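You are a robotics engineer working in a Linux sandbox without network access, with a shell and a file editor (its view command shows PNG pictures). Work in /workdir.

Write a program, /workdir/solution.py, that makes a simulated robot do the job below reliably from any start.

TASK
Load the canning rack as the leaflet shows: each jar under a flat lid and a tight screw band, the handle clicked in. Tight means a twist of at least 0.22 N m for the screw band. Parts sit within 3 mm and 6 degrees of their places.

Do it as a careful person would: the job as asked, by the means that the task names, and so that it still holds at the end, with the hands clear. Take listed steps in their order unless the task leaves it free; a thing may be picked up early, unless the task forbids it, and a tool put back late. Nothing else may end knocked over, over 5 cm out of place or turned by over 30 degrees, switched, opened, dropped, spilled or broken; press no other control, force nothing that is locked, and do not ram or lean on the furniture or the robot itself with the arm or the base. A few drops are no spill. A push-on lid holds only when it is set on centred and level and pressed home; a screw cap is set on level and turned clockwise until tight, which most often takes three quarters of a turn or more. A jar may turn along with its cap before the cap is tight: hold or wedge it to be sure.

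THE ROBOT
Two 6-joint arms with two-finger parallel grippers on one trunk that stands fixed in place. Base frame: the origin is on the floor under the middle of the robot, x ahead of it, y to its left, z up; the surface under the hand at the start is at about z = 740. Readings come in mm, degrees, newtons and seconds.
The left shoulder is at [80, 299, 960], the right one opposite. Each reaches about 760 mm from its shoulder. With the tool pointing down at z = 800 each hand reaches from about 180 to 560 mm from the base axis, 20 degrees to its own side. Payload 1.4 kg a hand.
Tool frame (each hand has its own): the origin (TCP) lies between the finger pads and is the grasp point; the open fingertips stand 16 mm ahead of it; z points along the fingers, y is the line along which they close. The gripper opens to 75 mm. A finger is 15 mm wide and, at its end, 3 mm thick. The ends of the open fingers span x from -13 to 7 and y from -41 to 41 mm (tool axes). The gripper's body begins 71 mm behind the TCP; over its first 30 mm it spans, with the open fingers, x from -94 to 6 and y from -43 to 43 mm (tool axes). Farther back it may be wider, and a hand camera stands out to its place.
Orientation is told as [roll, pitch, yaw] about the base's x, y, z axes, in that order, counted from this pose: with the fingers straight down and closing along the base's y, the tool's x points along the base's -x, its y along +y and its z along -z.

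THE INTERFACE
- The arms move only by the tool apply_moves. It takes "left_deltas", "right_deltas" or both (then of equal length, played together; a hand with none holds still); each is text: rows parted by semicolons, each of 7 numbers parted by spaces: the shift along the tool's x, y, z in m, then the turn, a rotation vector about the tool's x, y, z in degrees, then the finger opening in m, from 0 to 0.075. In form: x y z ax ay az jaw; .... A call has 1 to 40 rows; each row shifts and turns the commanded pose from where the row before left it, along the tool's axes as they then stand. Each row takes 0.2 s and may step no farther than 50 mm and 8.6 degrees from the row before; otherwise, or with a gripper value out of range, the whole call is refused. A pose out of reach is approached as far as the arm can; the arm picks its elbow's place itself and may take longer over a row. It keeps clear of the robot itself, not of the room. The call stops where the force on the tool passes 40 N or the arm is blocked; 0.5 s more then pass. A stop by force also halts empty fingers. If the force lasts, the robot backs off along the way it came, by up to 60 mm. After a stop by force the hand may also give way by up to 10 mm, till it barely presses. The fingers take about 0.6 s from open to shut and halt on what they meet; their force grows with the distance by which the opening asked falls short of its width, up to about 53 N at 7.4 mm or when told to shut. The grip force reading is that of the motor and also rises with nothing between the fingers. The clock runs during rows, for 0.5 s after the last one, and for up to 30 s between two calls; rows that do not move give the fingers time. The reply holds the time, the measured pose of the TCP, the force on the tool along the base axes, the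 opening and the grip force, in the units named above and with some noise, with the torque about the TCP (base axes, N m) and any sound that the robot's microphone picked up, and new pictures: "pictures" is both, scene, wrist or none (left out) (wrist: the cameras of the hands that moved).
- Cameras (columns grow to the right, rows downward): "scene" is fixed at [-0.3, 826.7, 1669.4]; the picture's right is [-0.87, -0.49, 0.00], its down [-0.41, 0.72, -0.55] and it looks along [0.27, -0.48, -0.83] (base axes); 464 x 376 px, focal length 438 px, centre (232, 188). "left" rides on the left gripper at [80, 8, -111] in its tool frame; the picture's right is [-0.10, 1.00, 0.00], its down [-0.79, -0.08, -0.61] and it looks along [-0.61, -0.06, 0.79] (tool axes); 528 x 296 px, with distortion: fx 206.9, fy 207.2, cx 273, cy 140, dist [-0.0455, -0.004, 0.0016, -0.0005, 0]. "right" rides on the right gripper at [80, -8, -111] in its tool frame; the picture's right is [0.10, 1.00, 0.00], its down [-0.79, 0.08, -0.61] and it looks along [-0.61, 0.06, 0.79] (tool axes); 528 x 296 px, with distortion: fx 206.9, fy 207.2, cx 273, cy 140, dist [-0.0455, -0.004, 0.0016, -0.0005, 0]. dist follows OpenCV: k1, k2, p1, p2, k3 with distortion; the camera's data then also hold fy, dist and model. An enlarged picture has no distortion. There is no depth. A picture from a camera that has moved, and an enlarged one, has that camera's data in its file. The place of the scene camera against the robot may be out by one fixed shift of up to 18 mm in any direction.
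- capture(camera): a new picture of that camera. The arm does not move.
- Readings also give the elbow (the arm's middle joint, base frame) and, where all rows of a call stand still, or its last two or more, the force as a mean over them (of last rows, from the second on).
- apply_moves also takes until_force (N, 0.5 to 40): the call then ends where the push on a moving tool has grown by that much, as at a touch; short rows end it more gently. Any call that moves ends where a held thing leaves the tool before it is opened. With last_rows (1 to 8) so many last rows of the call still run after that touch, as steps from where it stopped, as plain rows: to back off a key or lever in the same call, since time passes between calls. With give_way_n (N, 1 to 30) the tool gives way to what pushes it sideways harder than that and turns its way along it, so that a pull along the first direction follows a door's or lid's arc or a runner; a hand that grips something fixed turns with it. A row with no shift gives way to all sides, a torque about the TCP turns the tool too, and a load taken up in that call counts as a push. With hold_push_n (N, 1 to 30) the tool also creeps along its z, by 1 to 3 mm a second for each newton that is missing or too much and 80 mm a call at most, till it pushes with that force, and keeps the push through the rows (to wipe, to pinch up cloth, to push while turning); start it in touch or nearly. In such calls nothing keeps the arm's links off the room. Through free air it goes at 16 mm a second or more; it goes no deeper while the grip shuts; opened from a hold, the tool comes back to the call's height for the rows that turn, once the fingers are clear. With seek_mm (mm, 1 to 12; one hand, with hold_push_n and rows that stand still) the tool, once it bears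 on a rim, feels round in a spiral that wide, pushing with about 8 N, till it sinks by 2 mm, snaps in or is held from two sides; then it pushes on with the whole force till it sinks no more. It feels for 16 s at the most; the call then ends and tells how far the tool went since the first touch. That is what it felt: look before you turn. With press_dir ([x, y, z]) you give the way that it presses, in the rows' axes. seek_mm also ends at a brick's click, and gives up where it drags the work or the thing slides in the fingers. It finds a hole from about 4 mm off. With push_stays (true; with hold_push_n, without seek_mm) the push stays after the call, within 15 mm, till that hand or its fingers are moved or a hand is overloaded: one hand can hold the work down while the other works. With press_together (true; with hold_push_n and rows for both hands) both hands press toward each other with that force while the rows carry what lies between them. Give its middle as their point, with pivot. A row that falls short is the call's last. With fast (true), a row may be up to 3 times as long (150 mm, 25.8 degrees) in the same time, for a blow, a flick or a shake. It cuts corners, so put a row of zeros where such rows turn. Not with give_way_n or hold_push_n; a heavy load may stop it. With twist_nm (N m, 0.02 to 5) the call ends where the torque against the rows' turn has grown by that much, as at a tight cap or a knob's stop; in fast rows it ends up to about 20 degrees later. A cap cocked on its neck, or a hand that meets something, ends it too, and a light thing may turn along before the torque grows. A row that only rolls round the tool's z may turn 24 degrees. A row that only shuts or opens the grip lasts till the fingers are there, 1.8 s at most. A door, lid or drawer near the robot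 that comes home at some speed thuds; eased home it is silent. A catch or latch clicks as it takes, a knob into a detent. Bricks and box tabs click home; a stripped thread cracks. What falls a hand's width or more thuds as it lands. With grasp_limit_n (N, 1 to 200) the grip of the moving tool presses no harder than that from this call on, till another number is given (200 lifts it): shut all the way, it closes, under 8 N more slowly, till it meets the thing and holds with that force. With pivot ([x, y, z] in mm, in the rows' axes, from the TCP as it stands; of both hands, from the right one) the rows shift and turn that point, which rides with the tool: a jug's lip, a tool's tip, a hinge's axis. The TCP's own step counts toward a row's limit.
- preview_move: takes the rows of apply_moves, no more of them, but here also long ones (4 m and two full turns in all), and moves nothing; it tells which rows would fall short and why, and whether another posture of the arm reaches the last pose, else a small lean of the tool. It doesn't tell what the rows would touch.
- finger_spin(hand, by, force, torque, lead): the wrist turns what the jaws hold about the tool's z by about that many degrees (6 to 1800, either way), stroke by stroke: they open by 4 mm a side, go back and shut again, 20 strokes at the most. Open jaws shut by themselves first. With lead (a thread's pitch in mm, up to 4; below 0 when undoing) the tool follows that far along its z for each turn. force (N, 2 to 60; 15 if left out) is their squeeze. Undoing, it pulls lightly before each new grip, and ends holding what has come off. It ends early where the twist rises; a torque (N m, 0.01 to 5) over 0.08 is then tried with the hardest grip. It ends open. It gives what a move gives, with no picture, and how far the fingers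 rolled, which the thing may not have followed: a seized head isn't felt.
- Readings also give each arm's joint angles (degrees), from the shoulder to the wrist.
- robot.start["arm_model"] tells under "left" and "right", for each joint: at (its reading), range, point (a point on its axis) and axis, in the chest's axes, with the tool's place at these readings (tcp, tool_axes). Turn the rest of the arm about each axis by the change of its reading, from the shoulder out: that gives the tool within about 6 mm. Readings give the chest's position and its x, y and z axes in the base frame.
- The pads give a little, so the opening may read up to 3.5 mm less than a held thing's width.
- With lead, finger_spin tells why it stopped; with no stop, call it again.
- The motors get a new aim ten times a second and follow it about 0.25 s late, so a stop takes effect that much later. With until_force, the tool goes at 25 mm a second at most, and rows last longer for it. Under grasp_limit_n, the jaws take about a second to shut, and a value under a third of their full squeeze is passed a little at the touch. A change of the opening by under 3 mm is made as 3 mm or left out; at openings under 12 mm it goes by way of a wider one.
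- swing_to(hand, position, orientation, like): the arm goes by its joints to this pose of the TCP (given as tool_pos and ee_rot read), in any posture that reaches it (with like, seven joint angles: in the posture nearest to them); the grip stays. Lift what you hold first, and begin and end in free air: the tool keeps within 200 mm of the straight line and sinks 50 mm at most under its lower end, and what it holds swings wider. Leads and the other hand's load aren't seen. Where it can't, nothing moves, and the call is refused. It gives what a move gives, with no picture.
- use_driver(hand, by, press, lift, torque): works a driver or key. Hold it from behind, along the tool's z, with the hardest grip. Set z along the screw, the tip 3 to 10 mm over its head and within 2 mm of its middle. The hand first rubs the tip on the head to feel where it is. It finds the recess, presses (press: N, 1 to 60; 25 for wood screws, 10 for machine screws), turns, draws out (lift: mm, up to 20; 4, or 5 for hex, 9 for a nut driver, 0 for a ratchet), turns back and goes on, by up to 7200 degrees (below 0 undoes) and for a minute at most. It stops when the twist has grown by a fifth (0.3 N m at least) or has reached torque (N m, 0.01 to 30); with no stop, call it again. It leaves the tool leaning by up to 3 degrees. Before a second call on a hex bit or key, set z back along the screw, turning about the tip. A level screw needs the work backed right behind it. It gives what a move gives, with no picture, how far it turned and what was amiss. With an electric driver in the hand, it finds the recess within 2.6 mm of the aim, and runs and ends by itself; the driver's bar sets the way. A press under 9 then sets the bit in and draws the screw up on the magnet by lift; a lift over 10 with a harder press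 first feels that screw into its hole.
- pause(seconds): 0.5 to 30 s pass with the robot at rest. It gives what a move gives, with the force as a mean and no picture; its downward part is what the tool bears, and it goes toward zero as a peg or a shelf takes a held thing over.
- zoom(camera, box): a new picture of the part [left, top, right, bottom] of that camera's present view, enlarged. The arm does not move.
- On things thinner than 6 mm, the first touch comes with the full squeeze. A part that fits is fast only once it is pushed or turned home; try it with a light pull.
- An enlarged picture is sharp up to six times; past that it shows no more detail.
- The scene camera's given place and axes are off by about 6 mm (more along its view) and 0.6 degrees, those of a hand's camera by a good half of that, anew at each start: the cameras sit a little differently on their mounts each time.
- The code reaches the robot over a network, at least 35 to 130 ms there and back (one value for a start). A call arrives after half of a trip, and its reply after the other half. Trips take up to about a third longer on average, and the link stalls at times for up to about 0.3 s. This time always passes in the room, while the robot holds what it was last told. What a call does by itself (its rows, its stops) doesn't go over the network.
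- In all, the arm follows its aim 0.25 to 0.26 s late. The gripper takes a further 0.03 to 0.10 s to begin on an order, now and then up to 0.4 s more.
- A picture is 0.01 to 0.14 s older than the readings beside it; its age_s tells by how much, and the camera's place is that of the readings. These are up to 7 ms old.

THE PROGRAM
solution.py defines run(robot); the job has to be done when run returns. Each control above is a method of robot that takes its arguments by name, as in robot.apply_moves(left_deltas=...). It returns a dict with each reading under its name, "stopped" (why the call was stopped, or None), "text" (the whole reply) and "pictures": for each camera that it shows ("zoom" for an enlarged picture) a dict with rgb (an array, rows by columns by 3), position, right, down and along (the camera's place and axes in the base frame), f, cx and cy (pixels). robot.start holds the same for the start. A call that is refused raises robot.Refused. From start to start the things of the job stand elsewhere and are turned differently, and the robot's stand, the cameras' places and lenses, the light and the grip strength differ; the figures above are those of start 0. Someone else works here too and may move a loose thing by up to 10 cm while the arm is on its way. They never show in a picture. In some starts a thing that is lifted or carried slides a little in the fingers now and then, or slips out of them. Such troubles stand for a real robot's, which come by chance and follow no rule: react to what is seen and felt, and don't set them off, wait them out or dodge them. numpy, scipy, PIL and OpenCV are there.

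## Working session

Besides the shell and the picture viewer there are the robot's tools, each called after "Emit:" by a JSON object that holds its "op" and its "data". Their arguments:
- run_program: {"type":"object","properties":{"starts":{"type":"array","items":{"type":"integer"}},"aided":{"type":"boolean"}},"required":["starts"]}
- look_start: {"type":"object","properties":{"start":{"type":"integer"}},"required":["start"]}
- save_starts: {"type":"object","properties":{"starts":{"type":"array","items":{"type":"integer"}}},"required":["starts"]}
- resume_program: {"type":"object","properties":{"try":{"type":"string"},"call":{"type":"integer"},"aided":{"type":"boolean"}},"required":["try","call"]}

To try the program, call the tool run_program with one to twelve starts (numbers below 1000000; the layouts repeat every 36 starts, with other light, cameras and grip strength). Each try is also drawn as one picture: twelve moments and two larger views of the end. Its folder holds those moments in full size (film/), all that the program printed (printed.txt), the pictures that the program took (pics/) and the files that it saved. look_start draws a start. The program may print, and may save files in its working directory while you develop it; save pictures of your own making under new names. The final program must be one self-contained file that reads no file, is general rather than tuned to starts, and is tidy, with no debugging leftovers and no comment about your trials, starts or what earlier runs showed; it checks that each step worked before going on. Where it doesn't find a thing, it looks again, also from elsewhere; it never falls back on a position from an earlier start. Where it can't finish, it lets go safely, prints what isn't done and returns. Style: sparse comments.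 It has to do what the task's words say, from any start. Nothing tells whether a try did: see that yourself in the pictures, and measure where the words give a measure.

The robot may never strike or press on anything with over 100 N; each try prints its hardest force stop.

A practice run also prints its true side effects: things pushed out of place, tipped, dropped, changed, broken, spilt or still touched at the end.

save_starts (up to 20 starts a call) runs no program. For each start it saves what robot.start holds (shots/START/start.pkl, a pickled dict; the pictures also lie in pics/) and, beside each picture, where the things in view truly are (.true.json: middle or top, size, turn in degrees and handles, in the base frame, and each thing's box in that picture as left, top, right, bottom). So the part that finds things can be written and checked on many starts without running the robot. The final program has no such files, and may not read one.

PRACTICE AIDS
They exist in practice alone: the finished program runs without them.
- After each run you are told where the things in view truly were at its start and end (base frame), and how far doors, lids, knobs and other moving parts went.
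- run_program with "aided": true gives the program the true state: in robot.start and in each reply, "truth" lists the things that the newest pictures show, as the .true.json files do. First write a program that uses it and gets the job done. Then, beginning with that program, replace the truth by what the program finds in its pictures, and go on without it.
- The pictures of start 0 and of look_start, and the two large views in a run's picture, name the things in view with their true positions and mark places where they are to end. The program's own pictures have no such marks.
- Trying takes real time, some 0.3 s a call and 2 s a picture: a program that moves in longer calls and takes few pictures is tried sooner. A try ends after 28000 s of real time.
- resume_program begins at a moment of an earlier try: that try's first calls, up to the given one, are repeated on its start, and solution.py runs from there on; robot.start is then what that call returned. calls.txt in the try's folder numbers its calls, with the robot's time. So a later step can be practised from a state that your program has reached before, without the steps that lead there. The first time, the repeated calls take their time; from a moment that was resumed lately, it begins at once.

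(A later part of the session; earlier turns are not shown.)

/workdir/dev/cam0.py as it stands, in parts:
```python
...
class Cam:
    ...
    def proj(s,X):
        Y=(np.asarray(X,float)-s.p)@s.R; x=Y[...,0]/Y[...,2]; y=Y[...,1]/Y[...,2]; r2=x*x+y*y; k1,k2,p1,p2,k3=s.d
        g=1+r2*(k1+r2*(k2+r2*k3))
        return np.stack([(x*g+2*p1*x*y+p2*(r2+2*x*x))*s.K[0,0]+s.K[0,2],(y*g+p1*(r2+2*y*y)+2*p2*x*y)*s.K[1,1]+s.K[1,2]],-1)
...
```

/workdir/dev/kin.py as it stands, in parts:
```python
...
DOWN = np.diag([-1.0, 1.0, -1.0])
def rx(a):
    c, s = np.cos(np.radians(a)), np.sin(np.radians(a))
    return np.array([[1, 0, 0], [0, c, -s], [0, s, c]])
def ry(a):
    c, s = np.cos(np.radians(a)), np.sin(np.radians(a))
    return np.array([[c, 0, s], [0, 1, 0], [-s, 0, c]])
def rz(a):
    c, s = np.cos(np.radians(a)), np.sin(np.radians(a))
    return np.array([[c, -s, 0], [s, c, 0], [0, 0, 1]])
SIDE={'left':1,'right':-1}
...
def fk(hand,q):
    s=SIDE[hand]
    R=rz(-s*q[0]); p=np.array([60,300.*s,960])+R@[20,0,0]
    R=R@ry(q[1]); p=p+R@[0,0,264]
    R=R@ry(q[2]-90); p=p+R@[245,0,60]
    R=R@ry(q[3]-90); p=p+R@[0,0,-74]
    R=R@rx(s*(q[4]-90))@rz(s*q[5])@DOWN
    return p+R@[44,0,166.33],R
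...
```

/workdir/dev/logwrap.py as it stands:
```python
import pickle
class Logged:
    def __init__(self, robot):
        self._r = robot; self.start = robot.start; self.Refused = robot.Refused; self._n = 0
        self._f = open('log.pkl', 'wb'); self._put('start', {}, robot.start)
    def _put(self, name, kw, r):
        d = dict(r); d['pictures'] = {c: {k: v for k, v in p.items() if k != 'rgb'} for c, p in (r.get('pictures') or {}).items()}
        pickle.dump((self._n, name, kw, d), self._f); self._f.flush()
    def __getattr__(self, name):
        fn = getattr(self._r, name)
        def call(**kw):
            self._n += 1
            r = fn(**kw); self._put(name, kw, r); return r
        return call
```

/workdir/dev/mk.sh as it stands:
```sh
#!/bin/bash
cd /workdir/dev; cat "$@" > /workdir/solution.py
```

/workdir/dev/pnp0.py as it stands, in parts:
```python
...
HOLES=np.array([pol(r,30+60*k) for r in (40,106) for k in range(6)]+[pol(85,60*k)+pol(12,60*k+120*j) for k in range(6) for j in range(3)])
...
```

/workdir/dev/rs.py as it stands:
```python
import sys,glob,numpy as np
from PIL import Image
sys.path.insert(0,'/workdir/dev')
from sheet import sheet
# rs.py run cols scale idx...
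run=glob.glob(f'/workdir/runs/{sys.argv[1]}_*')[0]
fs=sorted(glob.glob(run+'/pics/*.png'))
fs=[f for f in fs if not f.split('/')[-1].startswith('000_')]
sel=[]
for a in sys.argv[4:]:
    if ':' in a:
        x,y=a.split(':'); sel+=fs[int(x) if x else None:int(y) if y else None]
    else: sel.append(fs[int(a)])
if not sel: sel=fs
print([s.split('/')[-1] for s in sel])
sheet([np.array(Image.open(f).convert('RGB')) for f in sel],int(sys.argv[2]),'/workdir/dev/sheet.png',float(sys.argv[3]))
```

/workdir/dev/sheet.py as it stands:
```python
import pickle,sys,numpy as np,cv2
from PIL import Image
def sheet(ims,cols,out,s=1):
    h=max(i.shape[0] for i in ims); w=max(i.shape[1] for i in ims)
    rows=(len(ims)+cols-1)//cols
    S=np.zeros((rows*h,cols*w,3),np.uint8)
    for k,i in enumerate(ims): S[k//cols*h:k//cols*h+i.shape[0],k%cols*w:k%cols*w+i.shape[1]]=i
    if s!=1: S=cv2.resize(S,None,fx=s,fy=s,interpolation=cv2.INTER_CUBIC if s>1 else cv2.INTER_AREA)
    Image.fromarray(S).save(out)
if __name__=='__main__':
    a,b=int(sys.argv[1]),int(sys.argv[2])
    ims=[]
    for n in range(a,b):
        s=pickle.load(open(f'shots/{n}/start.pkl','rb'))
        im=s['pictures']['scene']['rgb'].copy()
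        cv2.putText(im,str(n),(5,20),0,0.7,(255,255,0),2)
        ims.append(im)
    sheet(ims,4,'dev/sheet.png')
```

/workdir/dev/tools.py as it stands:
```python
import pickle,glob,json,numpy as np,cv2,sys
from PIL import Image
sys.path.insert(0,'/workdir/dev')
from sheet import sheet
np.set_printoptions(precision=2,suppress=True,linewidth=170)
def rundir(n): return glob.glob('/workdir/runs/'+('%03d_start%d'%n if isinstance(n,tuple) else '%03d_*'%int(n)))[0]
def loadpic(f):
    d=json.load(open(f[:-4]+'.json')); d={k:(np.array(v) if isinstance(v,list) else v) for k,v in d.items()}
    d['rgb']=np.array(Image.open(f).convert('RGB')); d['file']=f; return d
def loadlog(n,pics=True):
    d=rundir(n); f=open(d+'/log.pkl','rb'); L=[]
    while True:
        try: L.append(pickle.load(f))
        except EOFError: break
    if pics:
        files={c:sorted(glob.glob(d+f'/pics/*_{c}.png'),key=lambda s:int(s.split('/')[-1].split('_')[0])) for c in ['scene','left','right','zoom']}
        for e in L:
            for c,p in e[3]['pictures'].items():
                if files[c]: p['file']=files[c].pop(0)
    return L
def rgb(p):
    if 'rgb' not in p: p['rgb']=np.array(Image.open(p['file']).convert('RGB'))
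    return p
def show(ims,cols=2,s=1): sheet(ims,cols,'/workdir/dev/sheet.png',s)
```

```bash
cd /workdir/dev; cat > a3.py <<'E'
from pnp0 import *
D=pickle.load(open('cal.pkl','rb'))
def jac(h,q):
    p,R=fk(h,q); J=np.zeros((6,6))
    for j in range(6):
        d=np.zeros(6); d[j]=1e-3; p2,R2=fk(h,q+d); J[:3,j]=(p2-p)/1e-3; J[3:,j]=Rot.from_matrix(R2@R.T).as_rotvec(degrees=True)/1e-3
    return J
def grav(h,q):
    def U(q):
        s=SIDE[h];R=rz(-s*q[0])@ry(q[1]); p=np.zeros(3); u=1.47*(R@[0,0,130])[2]; p=R@[0,0,264]
        R=R@ry(q[2]-90); u+=.98*(p+R@[120,0,55])[2]; p=p+R@[245,0,60]
        R=R@ry(q[3]-90); u+=.47*(p+R@[0,0,-55])[2]; p=p+R@[0,0,-74]
        R=R@rx(s*(q[4]-90)); u+=.4*(p+R@[0,0,-5])[2]; R=R@rz(s*q[5])@DOWN; u+=.6*(p+R@[15,0,80])[2]
        return u*9.81e-3
    return np.array([(U(q+np.eye(6)[j]*1e-3)-U(q))/np.radians(1e-3) for j in range(6)])
def truecam(h,o,x,terms):
    q=o['q']+x['a']+x['g']*o['G']+x['b']*np.sign(o['dq'])+x['s']*(o['q']-[0,25,90,65,90,0])/57.3+x['t']*np.tanh(o['G']/.05)
    p,R=fk(h,q); p0,R0=o['pose']
    c=copy.copy(o['cam']); c.p=p+R@(R0.T@(o['cam'].p-p0)+x['e'][:3]); c.R=R@Rot.from_rotvec(x['e'][3:],degrees=True).as_matrix()@R0.T@o['cam'].R
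    return c
SIG=dict(a=np.full(6,3.),e=np.array([3,3,3,.35,.35,.35]),g=np.array([.01,.3,.3,1,1,1]),b=np.full(6,.5),s=np.full(6,1.5),t=np.full(6,1.),r=np.array([.4,.4,.4,.5,.01,.01]))
if __name__=='__main__':
 for key,obs in D.items():
    if len(obs)<10: continue
    h=key[1]
    for o in obs: o['G']=grav(h,o['q'])
    for terms in ['aer','aerg','aerb','aers','aert','aergb','aergbst']:
        def unpack(v):
            x={k:np.zeros(6) for k in SIG}
            for i,k in enumerate(terms): x[k]=v[6*i:6*i+6]*SIG[k]
            return x
        def res(v):
            x=unpack(v); out=[]
            for o in obs:
                H=HOLES[o['ids']]@rz(o['yaw']+x['r'][3]).T+[o['c'][0],o['c'][1],742.5]+x['r'][:3]
                out.append((truecam(h,o,x,terms).proj(H)-o['uv']).ravel()/.5)
            return np.r_[np.concatenate(out),v]
        r=least_squares(res,np.zeros(6*len(terms))); x=unpack(r.x)
        print(key,terms,'rms px %.2f'%(np.sqrt(np.mean(r.fun[:-len(r.x)]**2))*.5),{k:x[k].round(2).tolist() for k in terms if k!='r'} if terms in('aer','aergb','aergbst') else '')
E
python3 a3.py
```

```text
(3, 'left') aer rms px 0.72 {'a': [-0.82, 0.21, 0.24, 3.19, -0.42, 1.58], 'e': [2.54, -3.11, -1.18, -0.51, -0.12, 0.0]}
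(3, 'left') aerg rms px 0.69 
(3, 'left') aerb rms px 0.64 
(3, 'left') aers rms px 0.70 
(3, 'left') aert rms px 0.64 
(3, 'left') aergb rms px 0.59 {'a': [-0.81, 1.11, -0.56, 3.38, -0.39, 1.33], 'e': [3.29, -1.9, 4.11, -0.24, -0.24, 0.06], 'g': [0.0, 0.03, 0.04, -1.09, 0.2, 0.34], 'b': [-0.12, -0.13, -0.01, -0.01, -0.09, -0.16]}
(3, 'left') aergbst rms px 0.52 {'a': [-0.6, -1.15, -0.91, 3.2, -0.49, 1.55], 'e': [2.03, -2.31, 1.25, -0.35, -0.32, 0.06], 'g': [-0.0, -0.48, 0.27, -0.55, 2.89, 0.17], 'b': [-0.08, -0.08, -0.0, -0.0, -0.04, -0.1], 's': [-2.13, -4.9, -0.18, 0.13, -1.14, 0.35], 't': [0.0, 0.13, 0.1, -0.13, -0.16, 3.31]}
(13, 'left') aer rms px 0.50 {'a': [0.07, 0.93, 0.19, -0.49, 0.07, -0.95], 'e': [0.45, 0.14, -4.04, 0.08, -0.2, -0.07]}
(13, 'left') aerg rms px 0.44 
(13, 'left') aerb rms px 0.41 
(13, 'left') aers rms px 0.44 
(13, 'left') aert rms px 0.45 
(13, 'left') aergb rms px 0.32 {'a': [0.01, -0.09, 0.15, -0.24, 0.01, -0.96], 'e': [0.51, -0.58, 4.5, -0.07, -0.11, -0.02], 'g': [-0.0, -0.03, -0.0, -1.02, -1.62, 0.01], 'b': [-0.14, -0.05, -0.0, -0.02, -0.08, -0.05]}
(13, 'left') aergbst rms px 0.30 {'a': [0.06, 0.31, 0.56, -1.21, -0.04, -0.92], 'e': [0.44, -0.9, 0.48, -0.14, -0.11, -0.0], 'g': [-0.0, -0.01, -0.02, -0.85, -0.87, 0.04], 'b': [-0.13, -0.05, -0.01, -0.03, -0.07, -0.14], 's': [-0.32, 0.09, 0.04, 0.7, 0.43, 0.12], 't': [0.0, -0.03, -0.06, -0.07, -0.08, 0.73]}
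(17, 'left') aer rms px 0.57 {'a': [-1.78, 0.44, 0.87, -4.31, -2.75, 3.95], 'e': [3.0, -1.51, -7.88, -0.55, 0.14, -0.04]}
(17, 'left') aerg rms px 0.51 
(17, 'left') aerb rms px 0.45 
(17, 'left') aers rms px 0.57 
(17, 'left') aert rms px 0.58 
(17, 'left') aergb rms px 0.40 {'a': [-1.67, -3.47, 2.61, -4.25, -2.48, 3.8], 'e': [1.13, -0.58, 1.05, -0.23, 0.71, -0.13], 'g': [0.0, -0.17, 0.07, -1.27, -3.71, 0.1], 'b': [-0.12, -0.01, -0.01, -0.05, -0.06, -0.04]}
(17, 'left') aergbst rms px 0.35 {'a': [-1.85, -2.89, 2.92, -4.13, -2.62, 3.7], 'e': [1.81, -0.97, 2.96, -0.39, 0.57, -0.1], 'g': [-0.0, -0.02, -0.04, -1.96, -0.22, 0.1], 'b': [-0.16, 0.02, 0.0, -0.05, -0.12, -0.06], 's': [1.26, 2.39, 0.37, 0.58, -1.25, -0.15], 't': [-0.0, 0.32, -0.32, 0.05, -0.26, 2.07]}
```

```bash
cd /workdir/dev; cat > a4.py <<'E'
from a3 import *
SIG['r']=np.array([10,10,10,.5,.01,.01])
for key,obs in D.items():
    if len(obs)<10: continue
    h=key[1]
    for o in obs: o['G']=grav(h,o['q'])
    for terms,es,as_,rs in [('aergb',[3,3,3,.35,.35,.35],3,10),('aergb',[15,15,15,4,4,4],.01,.3),('aergb',[15,15,15,4,4,4],3,.3),('aergb',[15,15,15,4,4,4],3,10)]:
        SIG['e']=np.array(es);SIG['a']=np.full(6,as_);SIG['r'][:3]=rs
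        def unpack(v):
            x={k:np.zeros(6) for k in SIG}
            for i,k in enumerate(terms): x[k]=v[6*i:6*i+6]*SIG[k]
            return x
        def res(v):
            x=unpack(v); out=[]
            for o in obs:
                H=HOLES[o['ids']]@rz(o['yaw']+x['r'][3]).T+[o['c'][0],o['c'][1],742.5]+x['r'][:3]
                out.append((truecam(h,o,x,terms).proj(H)-o['uv']).ravel()/1.5)
            return np.r_[np.concatenate(out),v]
        r=least_squares(res,np.zeros(6*len(terms))); x=unpack(r.x)
        print(key[0],'rms %.2f'%(np.sqrt(np.mean(r.fun[:-len(r.x)]**2))*1.5),' '.join(k+str(x[k].round(1 if k!='b' else 2).tolist()) for k in terms))
E
python3 a4.py
```

```text
3 rms 0.49 a[-0.6, -1.4, 0.5, 3.3, -0.4, 1.4] e[2.3, -2.2, 1.4, -0.3, -0.2, 0.1] r[-17.1, 0.9, 6.8, 0.0, -0.0, -0.0] g[0.0, -0.1, -0.1, -0.8, -0.3, 0.0] b[-0.11, -0.13, -0.02, -0.01, -0.06, -0.1]
3 rms 1.40 a[-0.0, 0.0, -0.0, 0.0, 0.0, -0.0] e[2.4, -3.3, 2.1, 0.1, 0.1, -1.2] r[-3.0, -1.8, -0.2, -0.8, -0.0, -0.0] g[0.0, 0.1, -0.4, -0.8, 2.5, 0.1] b[-0.16, -0.31, -0.15, 0.04, -0.19, -0.29]
3 rms 1.01 a[-0.7, 4.2, -1.7, 4.0, -0.3, 0.5] e[5.1, -2.3, 4.1, 0.0, -0.5, -0.7] r[-2.1, 0.3, -0.0, -0.0, -0.0, 0.0] g[-0.0, 0.2, 0.3, -1.3, 2.7, 0.1] b[-0.12, -0.15, -0.01, -0.04, -0.15, -0.28]
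3 rms 0.49 a[-0.6, -1.4, 0.4, 3.3, -0.4, 0.9] e[2.5, -3.7, 1.9, -0.4, -0.2, -0.5] r[-17.2, 0.9, 6.3, 0.0, -0.0, -0.0] g[0.0, -0.1, -0.1, -0.8, -0.4, 0.0] b[-0.11, -0.12, -0.01, -0.01, -0.06, -0.1]
13 rms 0.32 a[-0.1, -0.3, 0.4, -0.2, 0.0, -0.9] e[0.6, -0.5, 1.0, -0.0, -0.2, 0.0] r[-1.8, 1.0, 4.6, -0.0, -0.0, 0.0] g[-0.0, -0.0, 0.0, -0.8, -0.7, -0.0] b[-0.13, -0.04, -0.0, -0.03, -0.08, -0.05]
13 rms 0.34 a[0.0, 0.0, -0.0, -0.0, 0.0, -0.0] e[0.3, 1.5, 5.6, -0.1, -0.1, 0.9] r[-0.2, 0.1, 0.0, -0.0, 0.0, 0.0] g[0.0, -0.0, 0.0, -1.1, -1.5, -0.0] b[-0.15, -0.05, -0.0, -0.03, -0.09, -0.07]
13 rms 0.34 a[0.0, 0.4, -0.3, -0.3, 0.0, -0.6] e[0.7, 0.4, 3.9, -0.0, -0.2, 0.4] r[-0.2, 0.1, 0.0, -0.1, -0.0, 0.0] g[-0.0, -0.0, -0.1, -0.9, -1.1, -0.0] b[-0.15, -0.05, -0.0, -0.02, -0.09, -0.06]
13 rms 0.32 a[-0.1, -0.3, 0.4, -0.2, 0.0, -0.6] e[0.8, 0.1, 1.3, -0.1, -0.2, 0.3] r[-1.7, 1.0, 4.4, -0.0, -0.0, 0.0] g[0.0, -0.0, 0.0, -0.8, -0.8, 0.0] b[-0.13, -0.04, -0.0, -0.03, -0.08, -0.06]
17 rms 0.33 a[-0.7, -1.6, 1.1, -4.1, -2.6, 3.9] e[2.3, -0.1, -2.4, -0.2, 0.3, -0.1] r[12.8, -6.2, 3.0, 0.1, -0.0, 0.0] g[0.0, -0.1, 0.0, -0.8, -0.8, 0.0] b[-0.14, -0.05, -0.04, -0.05, -0.07, -0.07]
17 rms 1.44 a[0.0, -0.0, 0.0, -0.0, -0.0, 0.0] e[9.9, -11.3, 6.2, 0.4, -0.5, -5.1] r[1.6, 2.4, 0.2, 0.6, 0.0, 0.0] g[0.0, -0.1, 0.5, -1.3, -10.4, 0.0] b[-0.13, -0.05, -0.1, -0.29, 0.05, 0.24]
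17 rms 0.69 a[-1.6, -4.6, 3.3, -4.8, -2.4, 1.0] e[0.1, -7.5, -1.4, -0.3, 0.9, -3.1] r[1.5, -0.1, 0.1, 1.0, 0.0, 0.0] g[-0.0, -0.2, -0.1, -0.9, -5.1, 0.0] b[-0.1, 0.03, 0.01, -0.05, -0.04, 0.04]
17 rms 0.33 a[-0.7, -1.6, 1.2, -4.0, -2.6, 1.4] e[2.3, -5.8, -3.7, -0.3, 0.4, -2.5] r[12.7, -6.2, 4.4, 0.1, -0.0, -0.0] g[0.0, -0.1, 0.0, -0.7, -0.5, 0.0] b[-0.14, -0.05, -0.04, -0.05, -0.07, -0.06]
```

```bash
cd /workdir/dev; cat > a5.py <<'E'
from tools import *; from cam0 import *
ims=[]
for n in [1,2,7,8,12,16,18,9,6,10,13,17]:
    s=pickle.load(open(f'../shots/{n}/start.pkl','rb')); cam=Cam(s['pictures']['scene'])
    T=json.load(open(f'../shots/{n}/pics/000_scene.true.json'))['things']
    P=[t for t in T if 'lid' in t['name'] and 'box' in t]
    d=np.median([np.array(t['centre'])-cam.onz([[(t['box'][0]+t['box'][2])/2-.5,(t['box'][1]+t['box'][3])/2-.5]],770)[0] for t in P],0); cam.p=cam.p+d
    xs=np.arange(850,150,-2.);ys=np.arange(850,-350,-2.); X,Y=np.meshgrid(xs,ys,indexing='ij')
    uv=cam.proj(np.stack([X,Y,0*X+760],-1)).astype(np.float32); im=cv2.remap(cam.rgb,uv[...,0],uv[...,1],cv2.INTER_CUBIC)
    for y,col in ((300,(0,255,0)),(-300,(0,160,255))):
        for r in (600,650): cv2.circle(im,(int((850-y)/2),int((850-60)/2)),r//2,col,1)
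    cv2.putText(im,str(n),(5,20),0,0.7,(255,255,0),2); ims.append(im)
show(ims,3)
E
python3 a5.py
```

```text
(no output)
```

View /workdir/dev/sheet.png

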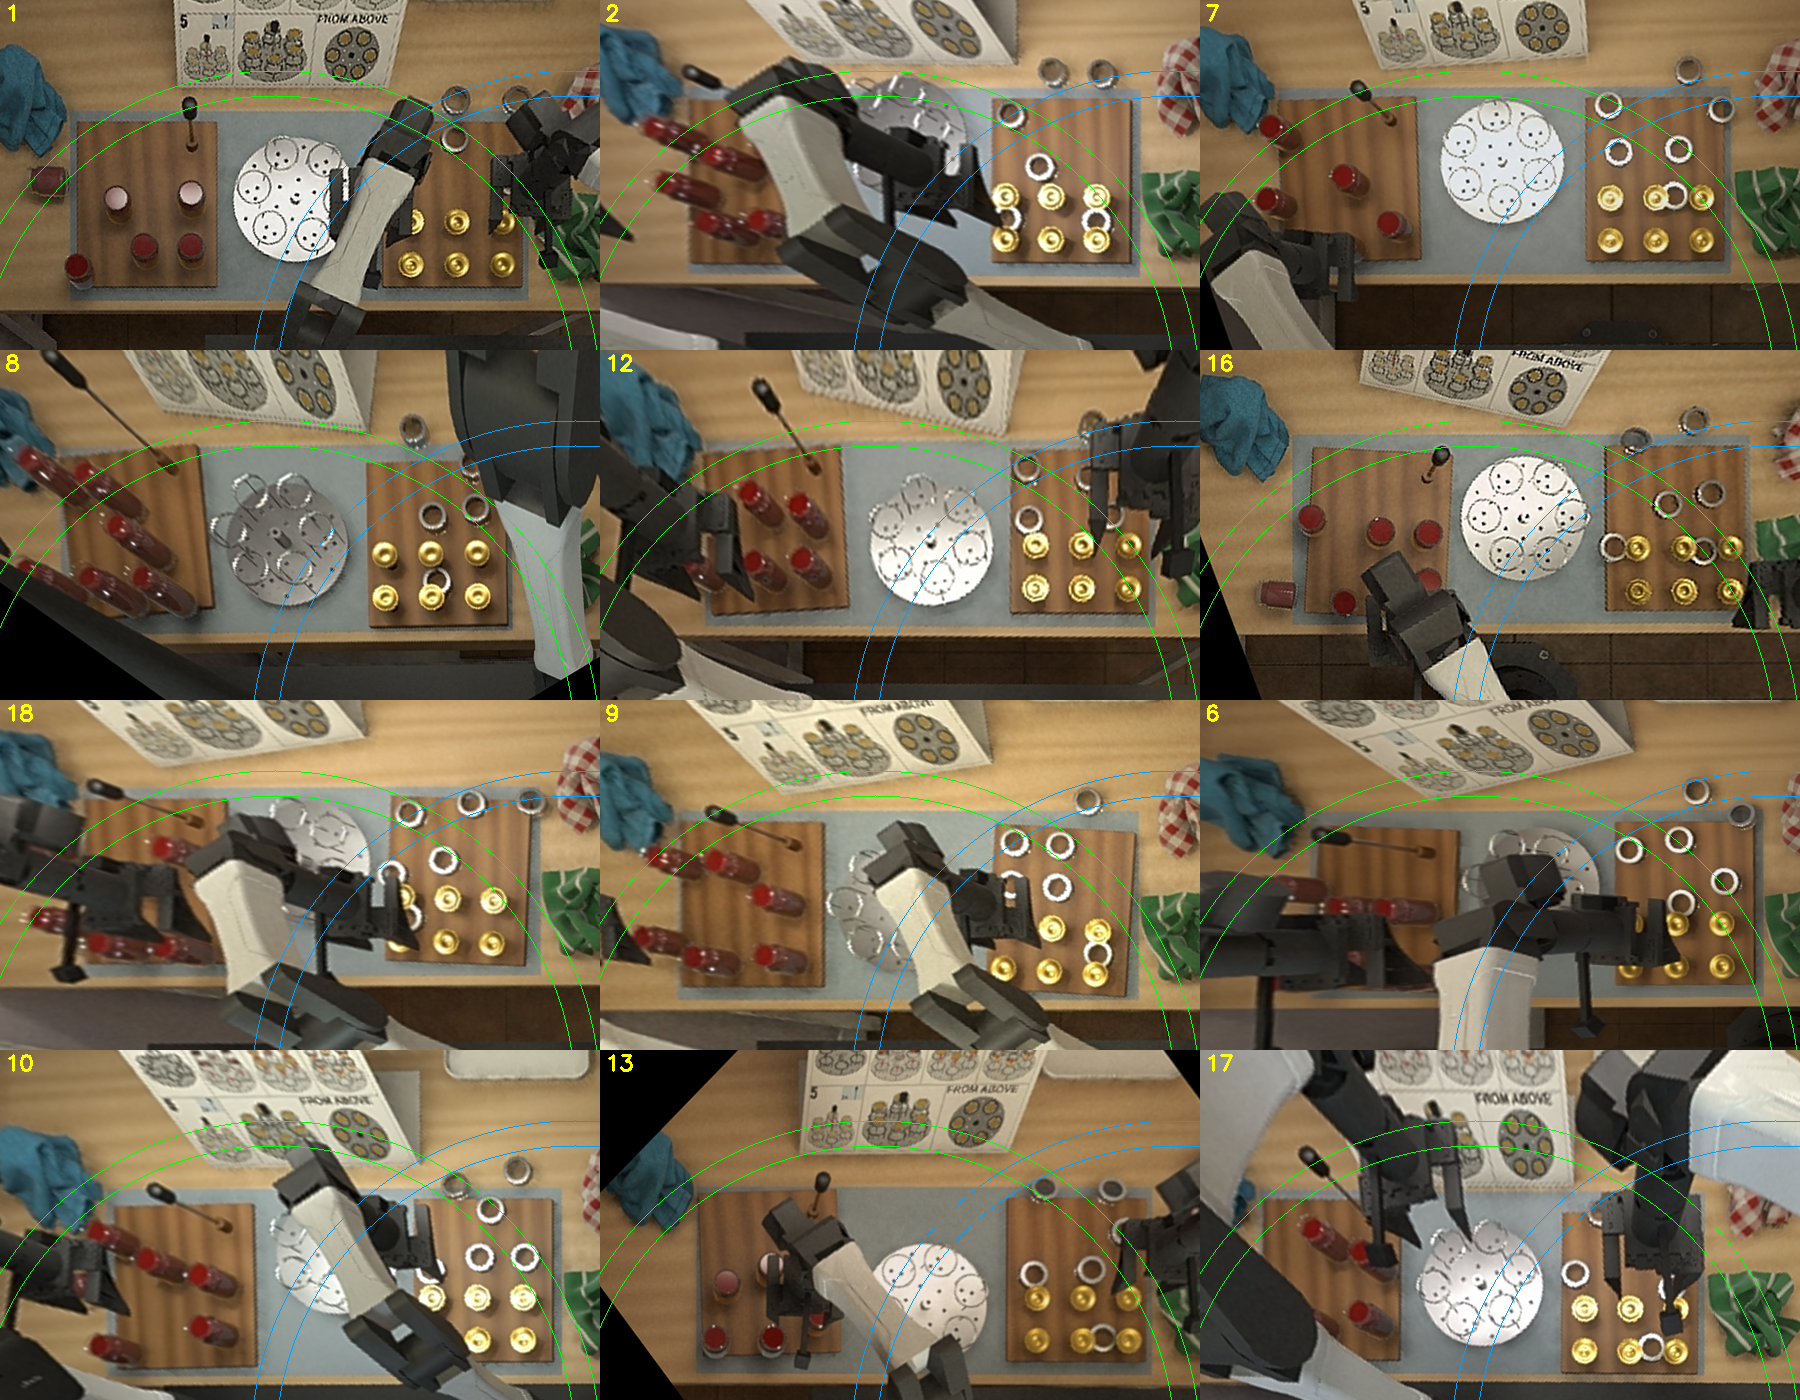

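```bash
cd /workdir
cd dev; cat > m_core.py <<'E'
import copy

import cv2
import numpy as np
from scipy import ndimage
from scipy.optimize import least_squares
from scipy.spatial.transform import Rotation

TABLE, BOARD = 740.0, 750.0
PLATE = TABLE + 2.5
SIDE = {"left": 1, "right": -1}
DOWN = np.diag([-1.0, 1.0, -1.0])
UP = np.array([0.0, 0.0, 1.0])
Q_LOW = np.array([-148.0, -88, 2, -88, 2, -118])
Q_HIGH = np.array([173.0, 118, 175, 88, 178, 118])


# ---------------------------------------------------------------- geometry

def rx(deg):
    c, s = np.cos(np.radians(deg)), np.sin(np.radians(deg))
    return np.array([[1, 0, 0], [0, c, -s], [0, s, c]])


def ry(deg):
    c, s = np.cos(np.radians(deg)), np.sin(np.radians(deg))
    return np.array([[c, 0, s], [0, 1, 0], [-s, 0, c]])


def rz(deg):
    c, s = np.cos(np.radians(deg)), np.sin(np.radians(deg))
    return np.array([[c, -s, 0], [s, c, 0], [0, 0, 1]])


def rot(vector):
    return cv2.Rodrigues(np.radians(np.asarray(vector, float)))[0]


def rotvec(matrix):
    return Rotation.from_matrix(matrix).as_rotvec(degrees=True)


def polar(radius, deg, z=0.0):
    return np.array([radius * np.cos(np.radians(deg)), radius * np.sin(np.radians(deg)), z])


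def bearing(v):
    return float(np.degrees(np.arctan2(v[1], v[0])))


def wrap(deg, period=360.0):
    return (deg + period / 2) % period - period / 2


def flat(v):
    return np.hypot(np.asarray(v)[..., 0], np.asarray(v)[..., 1])


def at_height(p, z):
    return np.array([p[0], p[1], z], float)


def tool(yaw, tilt):
    """Tool axes with a level closing line, the fingers leaning forward by tilt."""
    return rz(yaw) @ ry(-tilt) @ DOWN


def chain(side, q):
    """Joint origins, joint axes, link mass centres and the tool pose."""
    r1 = rz(-side * q[0])
    r2 = r1 @ ry(q[1])
    r3 = r2 @ ry(q[2] - 90)
    r4 = r3 @ ry(q[3] - 90)
    r5 = r4 @ rx(side * (q[4] - 90))
    r6 = r5 @ rz(side * q[5]) @ DOWN
    base = np.array([60.0, 300.0 * side, 960.0])
    shoulder = base + 20 * r1[:, 0]
    elbow = shoulder + 264 * r2[:, 2]
    wrist = elbow + r3 @ [245, 0, 60]
    hand = wrist - 74 * r4[:, 2]
    origins = np.array([base, shoulder, elbow, wrist, hand, hand])
    axes = np.array([-side * UP, r1[:, 1], r1[:, 1], r1[:, 1], side * r4[:, 0], side * r5[:, 2]])
    centres = np.array([base, shoulder + 130 * r2[:, 2], elbow + r3 @ [120, 0, 55],
                        wrist - 55 * r4[:, 2], hand, hand + r6 @ [15, 0, 80]])
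    return origins, axes, centres, hand + r6 @ [44, 0, 166.33], r6


def forward(side, q):
    return chain(side, q)[3:]


def inverse(side, p, axes):
    w = p - axes @ [44, 0, 166.33] - [60, 300 * side, 960]
    turn = bearing(w)
    m = rz(-turn) @ axes @ DOWN
    pitch = np.arctan2(m[0, 2], m[2, 2])
    u, v = flat(w) - 20 + 74 * np.sin(pitch), w[2] + 74 * np.cos(pitch)
    upper, fore = 264.0, np.hypot(245, 60)
    bend = np.arccos(np.clip((u * u + v * v - upper ** 2 - fore ** 2) / (2 * upper * fore), -1, 1))
    q2 = np.arctan2(u, v) - np.arctan2(fore * np.sin(bend), upper + fore * np.cos(bend))
    q3 = bend + np.arctan2(60, 245)
    return np.degrees([-side * np.radians(turn), q2, q3, pitch - q2 - q3 + np.pi,
                       np.pi / 2 - side * np.arcsin(np.clip(m[1, 2], -1, 1)),
                       side * np.arctan2(m[1, 0], m[1, 1])])


def wrench_torques(side, q, force, moment=(0, 0, 0)):
    """Joint torques (N m) that balance a push and a twist exerted by the tool."""
    origins, axes, _, p, _ = chain(side, q)
    return (np.cross(axes, p - origins) @ force) / 1000 + axes @ moment


def weight_torques(side, q):
    origins, axes, centres, _, _ = chain(side, q)
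    mass = np.array([0, 1.47, 0.98, 0.47, 0.4, 0.6])
    moments = np.cumsum((mass[:, None] * centres)[::-1], 0)[::-1]
    lever = moments - np.cumsum(mass[::-1])[::-1, None] * origins
    return (axes[:, 0] * lever[:, 1] - axes[:, 1] * lever[:, 0]) * 9.81e-3


# ---------------------------------------------------------------- cameras

class View:
    """A picture with its lens and its place in the room."""

    def __init__(self, picture, p, axes):
        self.rgb = picture["rgb"]
        self.p, self.axes = p, axes
        self.focal = np.array([picture["f"], picture.get("fy", picture["f"])])
        self.centre = np.array([picture["cx"], picture["cy"]]) - 0.5
        self.dist = np.array(picture.get("dist", np.zeros(5)), float)

    def placed(self, p, axes):
        other = copy.copy(self)
        other.p, other.axes = p, axes
        return other

    def project(self, points):
        c = (np.asarray(points, float) - self.p) @ self.axes
        depth = np.maximum(c[..., 2], 1e-3)
        x, y = np.clip(c[..., 0] / depth, -1.9, 1.9), np.clip(c[..., 1] / depth, -1.1, 1.1)
        k1, k2, p1, p2, k3 = self.dist
        r2 = x * x + y * y
        gain = 1 + r2 * (k1 + r2 * (k2 + r2 * k3))
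        return np.stack([x * gain + 2 * p1 * x * y + p2 * (r2 + 2 * x * x),
                         y * gain + p1 * (r2 + 2 * y * y) + 2 * p2 * x * y], -1) * self.focal + self.centre

    def rays(self, pixels):
        k = np.array([[self.focal[0], 0, self.centre[0]], [0, self.focal[1], self.centre[1]], [0, 0, 1]])
        n = cv2.undistortPointsIter(np.asarray(pixels, float).reshape(-1, 1, 2), k, self.dist,
                                    None, None, (3, 20, 1e-6)).reshape(-1, 2)
        return np.c_[n, np.ones(len(n))] @ self.axes.T

    def on_plane(self, pixels, z):
        rays = self.rays(pixels)
        return self.p + rays * ((z - self.p[2]) / rays[:, 2])[:, None]

    def inside(self, pixels, margin=2):
        h, w = self.rgb.shape[:2]
        return ((pixels >= margin) & (pixels <= [w - 1 - margin, h - 1 - margin])).all(-1)

    def sample(self, pixels, image=None):
        uv = np.asarray(pixels, np.float32)
        return cv2.remap(self.rgb.astype(np.float32) if image is None else image, uv[..., 0], uv[..., 1],
                         cv2.INTER_LINEAR, borderMode=cv2.BORDER_REPLICATE)

    def from_above(self, centre, half, step=1.0):
        """The picture as seen from straight above on the level of centre, and where it is valid."""
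        g = np.arange(-half, half + step / 2, step)
        grid = np.stack(np.broadcast_arrays(centre[0] + g[:, None], centre[1] + g[None], centre[2]), -1)
        pixels = self.project(grid)
        return self.sample(pixels), self.inside(pixels), grid


# ---------------------------------------------------------------- the rack

RING_RADIUS = 85.0
HOLES = np.array([polar(r, 30 + 60 * k) for r in (40, 106) for k in range(6)]
                 + [polar(RING_RADIUS, 60 * k) + polar(12, 60 * k + 120 * j) for k in range(6) for j in range(3)])


def rack_holes(rack):
    return HOLES @ rz(rack[2]).T + [rack[0], rack[1], PLATE]


def dark_spots(view, centre, half):
    top, valid, grid = view.from_above(at_height(centre, PLATE), half)
    smooth = cv2.GaussianBlur(np.log(top.mean(-1) + 25), (0, 0), 2.8)
    xx, yy, xy = (cv2.Sobel(smooth, -1, i, j) / 4 for i, j in ((2, 0), (0, 2), (1, 1)))
    e = ((xx + yy) / 2 - np.hypot((xx - yy) / 2, xy)) * 2.8 ** 2
    valid = ndimage.binary_erosion(valid, iterations=6)
    i, j = np.nonzero((e == ndimage.maximum_filter(e, 7)) & (e > 0.1) & valid)
    di = (e[i - 1, j] - e[i + 1, j]) / (2 * (e[i - 1, j] - 2 * e[i, j] + e[i + 1, j]) - 1e-9)
    dj = (e[i, j - 1] - e[i, j + 1]) / (2 * (e[i, j - 1] - 2 * e[i, j] + e[i, j + 1]) - 1e-9)
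    return grid[i, j] + np.c_[di, dj, 0 * di]


def vote_for_rack(spots, yaws, scales):
    best = (0.0, None, None)
    for yaw in yaws:
        for scale in scales:
            pattern = scale * HOLES @ rz(yaw).T
            votes = (spots[:, None, :2] - pattern[None, :, :2]).reshape(-1, 2)
            low = votes.min(0)
            cells = np.rint((votes - low) / 2).astype(int)
            tally = np.zeros(cells.max(0) + 1, np.float32)
            np.add.at(tally, tuple(cells.T), 1)
            tally = cv2.GaussianBlur(tally, (7, 7), 1.3, borderType=cv2.BORDER_CONSTANT)
            peak = np.unravel_index(tally.argmax(), tally.shape)
            if tally[peak] > best[0]:
                centre = low + 2 * np.array(peak)
                best = (tally[peak], np.r_[centre, yaw], pattern + at_height(centre, PLATE))
    return best[1:]


def match_rack(view, centre, half, yaws):
    """Rough rack pose, hole numbers and hole pixels in a view whose own pose may be degrees off."""
    spots = dark_spots(view, centre, half)
    if len(spots) < 8:
        return None
    rack, expected = vote_for_rack(spots, yaws, (0.9, 0.95, 1.0, 1.05, 1.1))
    holes, fitted, x = rack_holes(rack), view, np.zeros(6)
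    for tolerance in (6, 5, 3, 2):
        gaps = np.linalg.norm(spots[:, None] - expected[None], axis=-1)
        ids = np.nonzero(gaps.min(0) < tolerance)[0]
        if len(ids) < 8:
            return None
        pixels = fitted.project(spots[gaps.argmin(0)[ids]])

        def misfit(v):
            seen = view.placed(view.p + v[:3], rot(v[3:]) @ view.axes).project(holes[ids])
            return np.r_[(seen - pixels).ravel() / 0.3, v / [25, 25, 25, 5, 5, 5]]

        x = least_squares(misfit, x, loss="soft_l1").x
        fitted = view.placed(view.p + x[:3], rot(x[3:]) @ view.axes)
        spots, expected = dark_spots(fitted, rack, 130), holes
        if len(spots) < 8:
            return None
    return (rack, ids, pixels) if len(ids) >= 13 else None


# ---------------------------------------------------------------- the arms

class Failed(Exception):
    """A step did not work."""


class Arm:
    """One arm: a model of where it truly is, and moves that allow for its soft, sticky joints."""

    FRICTION = np.array([0.3, 1.05, 1.0, 0.7, 0.5, 0.5])
    STIFFNESS = np.radians([80.0, 80, 80, 10, 10, 10])
    # joint offsets, flex, play, camera mount, shift of the whole
    PRIOR = np.r_[np.zeros(6), 0, -0.08, -0.05, -0.8, -0.7, 0, -0.13, -0.06, -0.02, -0.03, -0.07, -0.07, np.zeros(9)]
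    SPREAD = np.r_[1, 1.5, 1.5, 3, 3, 3, 0.01, 0.06, 0.06, 0.2, 0.2, 0.01, np.full(6, 0.03),
                   3, 3, 3, 0.35, 0.35, 0.35, 20, 20, 20]

    def __init__(self, robot, hand):
        self.robot, self.hand, self.side = robot, hand, SIDE[hand]
        self.base = np.array([60.0, 300.0 * self.side, 960.0])
        self.model = self.PRIOR.copy()
        self.sense, self.load = np.zeros(6), 0.0
        self.q = None
        self.take(robot.start)
        self.command = self.read
        self.jaw = self.width
        picture = robot.start["pictures"][hand]
        self.mount = self.read[1].T @ (np.array(picture["position"]) - self.read[0])
        self.mount_axes = self.read[1].T @ np.array([picture[k] for k in ("right", "down", "along")]).T

    def take(self, reply):
        self.reply = reply
        angles = Rotation.from_euler("xyz", reply[self.hand + "_ee_rot"], degrees=True)
        self.read = np.array(reply[self.hand + "_tool_pos"], float), angles.as_matrix() @ DOWN
        q = inverse(self.side, *self.read)
        if self.q is not None:
            self.sense = np.clip(self.sense + (q - self.q) / 0.3, -1, 1)
        self.q, self.width = q, reply[self.hand + "_grip_width"]

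    def state(self):
        torques = weight_torques(self.side, self.q) + wrench_torques(self.side, self.q, self.load * UP)
        return self.q, torques, self.sense

    def pose(self, state=None, model=None):
        q, torques, sense = state or self.state()
        m = self.model if model is None else model
        p, axes = forward(self.side, q + m[:6] + m[6:12] * torques + m[12:18] * sense)
        return p + m[24:27], axes

    def camera(self, state=None, model=None):
        m = self.model if model is None else model
        p, axes = self.pose(state, m)
        return p + axes @ (self.mount + m[18:21]), axes @ rot(m[21:24]) @ self.mount_axes

    def joints(self, p, axes):
        """Readings at which the tool truly has this pose."""
        m = self.model
        q = inverse(self.side, p - m[24:27], axes)
        torques = weight_torques(self.side, q) + wrench_torques(self.side, q, self.load * UP)
        return q - m[:6] - m[6:12] * torques - m[12:18] * self.sense

    def reaches(self, p, axes, margin=3.0):
        q = self.joints(p, axes)
        return bool((q > Q_LOW + margin).all() and (q < Q_HIGH - margin).all() and q[2] > 24 + margin)

    def look(self, box=None):
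        if box is None:
            picture = self.robot.capture(camera=self.hand)["pictures"][self.hand]
        else:
            picture = self.robot.zoom(camera=self.hand, box=[int(v) for v in box])["pictures"]["zoom"]
        return View(picture, *self.camera())

    def send(self, aims, wait=3, **options):
        """Plays joint aims as rows of tool steps, then stands still for some rows."""
        p, axes = self.command
        rows = []
        for aim in aims:
            goal, goal_axes = forward(self.side, np.clip(aim, Q_LOW + 0.3, Q_HIGH - 0.3))
            turn = rotvec(axes.T @ goal_axes)
            n = int(max(np.linalg.norm(goal - p) / 48, np.linalg.norm(turn) / 8.3)) + 1
            shift = (goal - p) / n
            for _ in range(n):
                p = p + shift
                rows.append((np.r_[axes.T @ shift / 1000, turn / n], p, axes @ rot(turn / n)))
                axes = rows[-1][2]
        rows += [(np.zeros(6), p, axes)] * wait
        for k in range(0, len(rows), 40):
            part = rows[k:k + 40]
            text = ";".join(" ".join(f"{v:.6f}" for v in (*r[0], self.jaw / 1000)) for r in part)
            self.take(self.robot.apply_moves(**{self.hand + "_deltas": text}, pictures="none", **options))
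            if self.reply["stopped"]:
                self.command = self.read
                return False
            self.command = part[-1][1:]
        return True

    def sag(self, q, force=(0, 0, 0), moment=(0, 0, 0)):
        return wrench_torques(self.side, q, self.load * UP + force, moment) / self.STIFFNESS

    def follow(self, poses, wait=3, force=(0, 0, 0)):
        aims, last, sense = [], self.q, self.sense.copy()
        for p, axes in poses:
            q = self.joints(p, axes)
            sense = np.clip(sense + (q - last) / 0.15, -1, 1)
            aims.append(q + self.FRICTION * sense + self.sag(q, force))
            last = q
        return self.send(aims, wait)

    def line(self, start, end, step=30.0, turn=6.0):
        (p0, axes0), (p1, axes1) = start, end
        frames = [rz(-bearing(p - self.base)) @ axes for p, axes in (start, end)]
        angles = [Rotation.from_matrix(f @ DOWN).as_euler("ZYX", degrees=True) for f in frames]
        swing = np.abs(angles[1] - angles[0]).max() + abs(bearing(p1 - self.base) - bearing(p0 - self.base))
        n = int(max(np.linalg.norm(p1 - p0) / step, swing / turn)) + 1
        poses = []
        for t in np.arange(1, n + 1) / n:
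            p, a = p0 + t * (p1 - p0), angles[0] + t * (angles[1] - angles[0])
            poses.append((p, rz(bearing(p - self.base) + a[0]) @ ry(a[1]) @ rx(a[2]) @ DOWN))
        return poses

    def move(self, p, axes=None, step=30.0, wait=4, force=(0, 0, 0)):
        here = self.pose()
        return self.follow(self.line(here, (p, here[1] if axes is None else axes), step), wait, force)

    def settle(self, p, axes, within=0.5, tries=6):
        """Nudges each joint through its friction until the tool is at the pose."""
        for _ in range(tries):
            now, now_axes = self.pose()
            if np.linalg.norm(now - p) < within and np.linalg.norm(rotvec(now_axes @ axes.T)) < 0.8:
                return True
            goal = self.joints(p, axes)
            error = goal - self.q
            lead = inverse(self.side, *self.command) - self.q - self.sag(goal)
            way = np.sign(error)
            push = np.where(lead * way > 0.75 * self.FRICTION, lead, 0.9 * self.FRICTION * way)
            aim = np.where(np.abs(error) > 0.04, goal + push, self.q + 0.6 * lead)
            self.send([aim + self.sag(goal)], 3)
        return np.linalg.norm(self.pose()[0] - p) < 2 * within

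    def grip(self, opening, wait=3, **options):
        self.jaw = opening
        self.send([], wait, **options)
        return self.width

    def calibrate(self, sightings, rack):
        """Fits the model and the rack's pose to the holes seen from several postures."""
        nominal = inverse(self.side, self.base + [330, 0, -100], DOWN)
        nominal = (nominal, weight_torques(self.side, nominal), np.zeros(6))

        def misfit(x):
            model = self.PRIOR + x[:-3] * self.SPREAD
            holes = rack_holes(rack + x[-3:])
            out = [(view.placed(*self.camera(state, model)).project(holes[ids]) - pixels).ravel()
                   * 207 / view.focal[0] / 0.6 for view, state, ids, pixels in sightings]
            drift = self.pose(nominal, model)[0] - forward(self.side, nominal[0])[0]
            return np.r_[np.concatenate(out), x[:-3], drift / 6]

        fit = least_squares(misfit, np.r_[(self.model - self.PRIOR) / self.SPREAD, 0, 0, 0])
        fit = least_squares(misfit, fit.x, loss="soft_l1", max_nfev=8)
        self.model = self.PRIOR + fit.x[:-3] * self.SPREAD
        return rack + fit.x[-3:], 0.6 * np.sqrt(np.mean(fit.fun[:-30] ** 2))
E
cat > m_cal.py <<'E'


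def aimed_pose(arm, target, yaw, tilt, distance):
    """Tool pose that shows the target in the free upper half of the hand's picture."""
    axes = tool(yaw, tilt)
    return target - axes @ (arm.mount + distance * np.array([-0.3, 0, 0.954])), axes


def calibrate_left(arm):
    rack, sightings = None, []
    for reach, turn, tilt in ((260, -8, 0), (380, -8, 8), (300, 15, 0), (300, -30, 0)):
        arm.move(arm.base + polar(reach, turn, 40), tool(turn, tilt), wait=6)
        view = arm.look()
        found = match_rack(view, arm.base + polar(reach + 90, turn), 260, np.arange(0, 60, 3))
        if found:
            rack = found[0]
            sightings.append((view, arm.state(), *found[1:]))
            break
    rack, rms = arm.calibrate(sightings, rack)
    centre = at_height(rack, PLATE)
    turn = bearing(centre - arm.base)
    for yaw, tilt, distance in ((0, -10, 300), (70, 0, 300), (60, 12, 250), (0, 25, 240), (-60, 12, 250), (-70, 0, 300), (0, 0, 230)):
        for extra in range(0, 30, 3):
            p, axes = aimed_pose(arm, centre, turn + yaw, tilt + extra, distance)
            p[2] = max(p[2], 850 if abs(yaw) < 30 else 900)
            if arm.reaches(p, axes):
                break
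        else:
            continue
        arm.move(p, axes, wait=6)
        view = arm.look()
        found = match_rack(view, rack, 170, rack[2] + np.array([-3, 0, 3]))
        if found:
            sightings.append((view, arm.state(), *found[1:]))
            rack, rms = arm.calibrate(sightings, rack)
        print('cal', yaw, tilt + extra, p.round(), found and len(found[1]), rack.round(1), round(rms, 2))
    print(arm.model.round(2))
    return rack
E
cat > exp3.py <<'E'
def run(robot):
    robot=Logged(robot); np.set_printoptions(precision=2,suppress=True,linewidth=160)
    L,R=Arm(robot,'left'),Arm(robot,'right')
    R.move(np.array([250,-380,1000.]),tool(-20,0))
    rack=calibrate_left(L)
    pickle.dump((L.model,rack),open('cal.pkl','wb'))
    c=at_height(rack,860); ax=tool(0,10); rng=np.random.default_rng(0)
    for k in range(8):
        p=c+rng.uniform(-1,1,3)*([30,30,20] if k%2==0 else [3,3,3]) ; c=p if k%2==0 else c
        L.move(p,ax,step=10); out=[L.pose()[0]-p]
        for i in range(4):
            L.settle(p,ax,0.3,1); out.append(L.pose()[0]-p)
        print(*[o.round(1) for o in out])
    print(robot.preview_move(left_deltas='0 0 0 0 0 0 0.075')['text'][:400])
    L.move(at_height(rack,830)+[-30,0,0],tool(0,0),wait=6)
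    L.look([180,70,350,170]); L.grip(50); L.look([180,70,350,170]); L.grip(0); L.look([180,70,350,170]); L.grip(30)
    L.move(np.array([330,130,950.]),tool(0,0),wait=6)
    R.move(np.array([330,-200,1000.]),tool(60,20))
    R.move(np.array([330,20,960.]),tool(90,30),wait=6)
    v=R.look(); uv=v.project(L.pose()[0]); print(uv)
    v=R.look([uv[0]-60,uv[1]-35,uv[0]+60,uv[1]+35])
    pickle.dump((L.pose(),v),open('side.pkl','wb')) if 0 else print(L.pose(),v.p,v.axes)
E
./mk.sh m_core.py m_cal.py logwrap.py exp3.py; python3 - <<'E'
import sys; sys.path.insert(0,'/workdir/dev')
from m_core import *
import a3
q=np.array([10,30,80,60,100,20.]); print(inverse(1,*forward(1,q)),inverse(-1,*forward(-1,q)),weight_torques(1,q),a3.grav('left',q))
E
```

```text
[ 10.  30.  80.  60. 100.  20.] [ 10.  30.  80.  60. 100.  20.] [ 0.   -9.16 -5.05 -0.17  0.05 -0.01] [ 0.   -9.16 -5.05 -0.17  0.05 -0.01]
```

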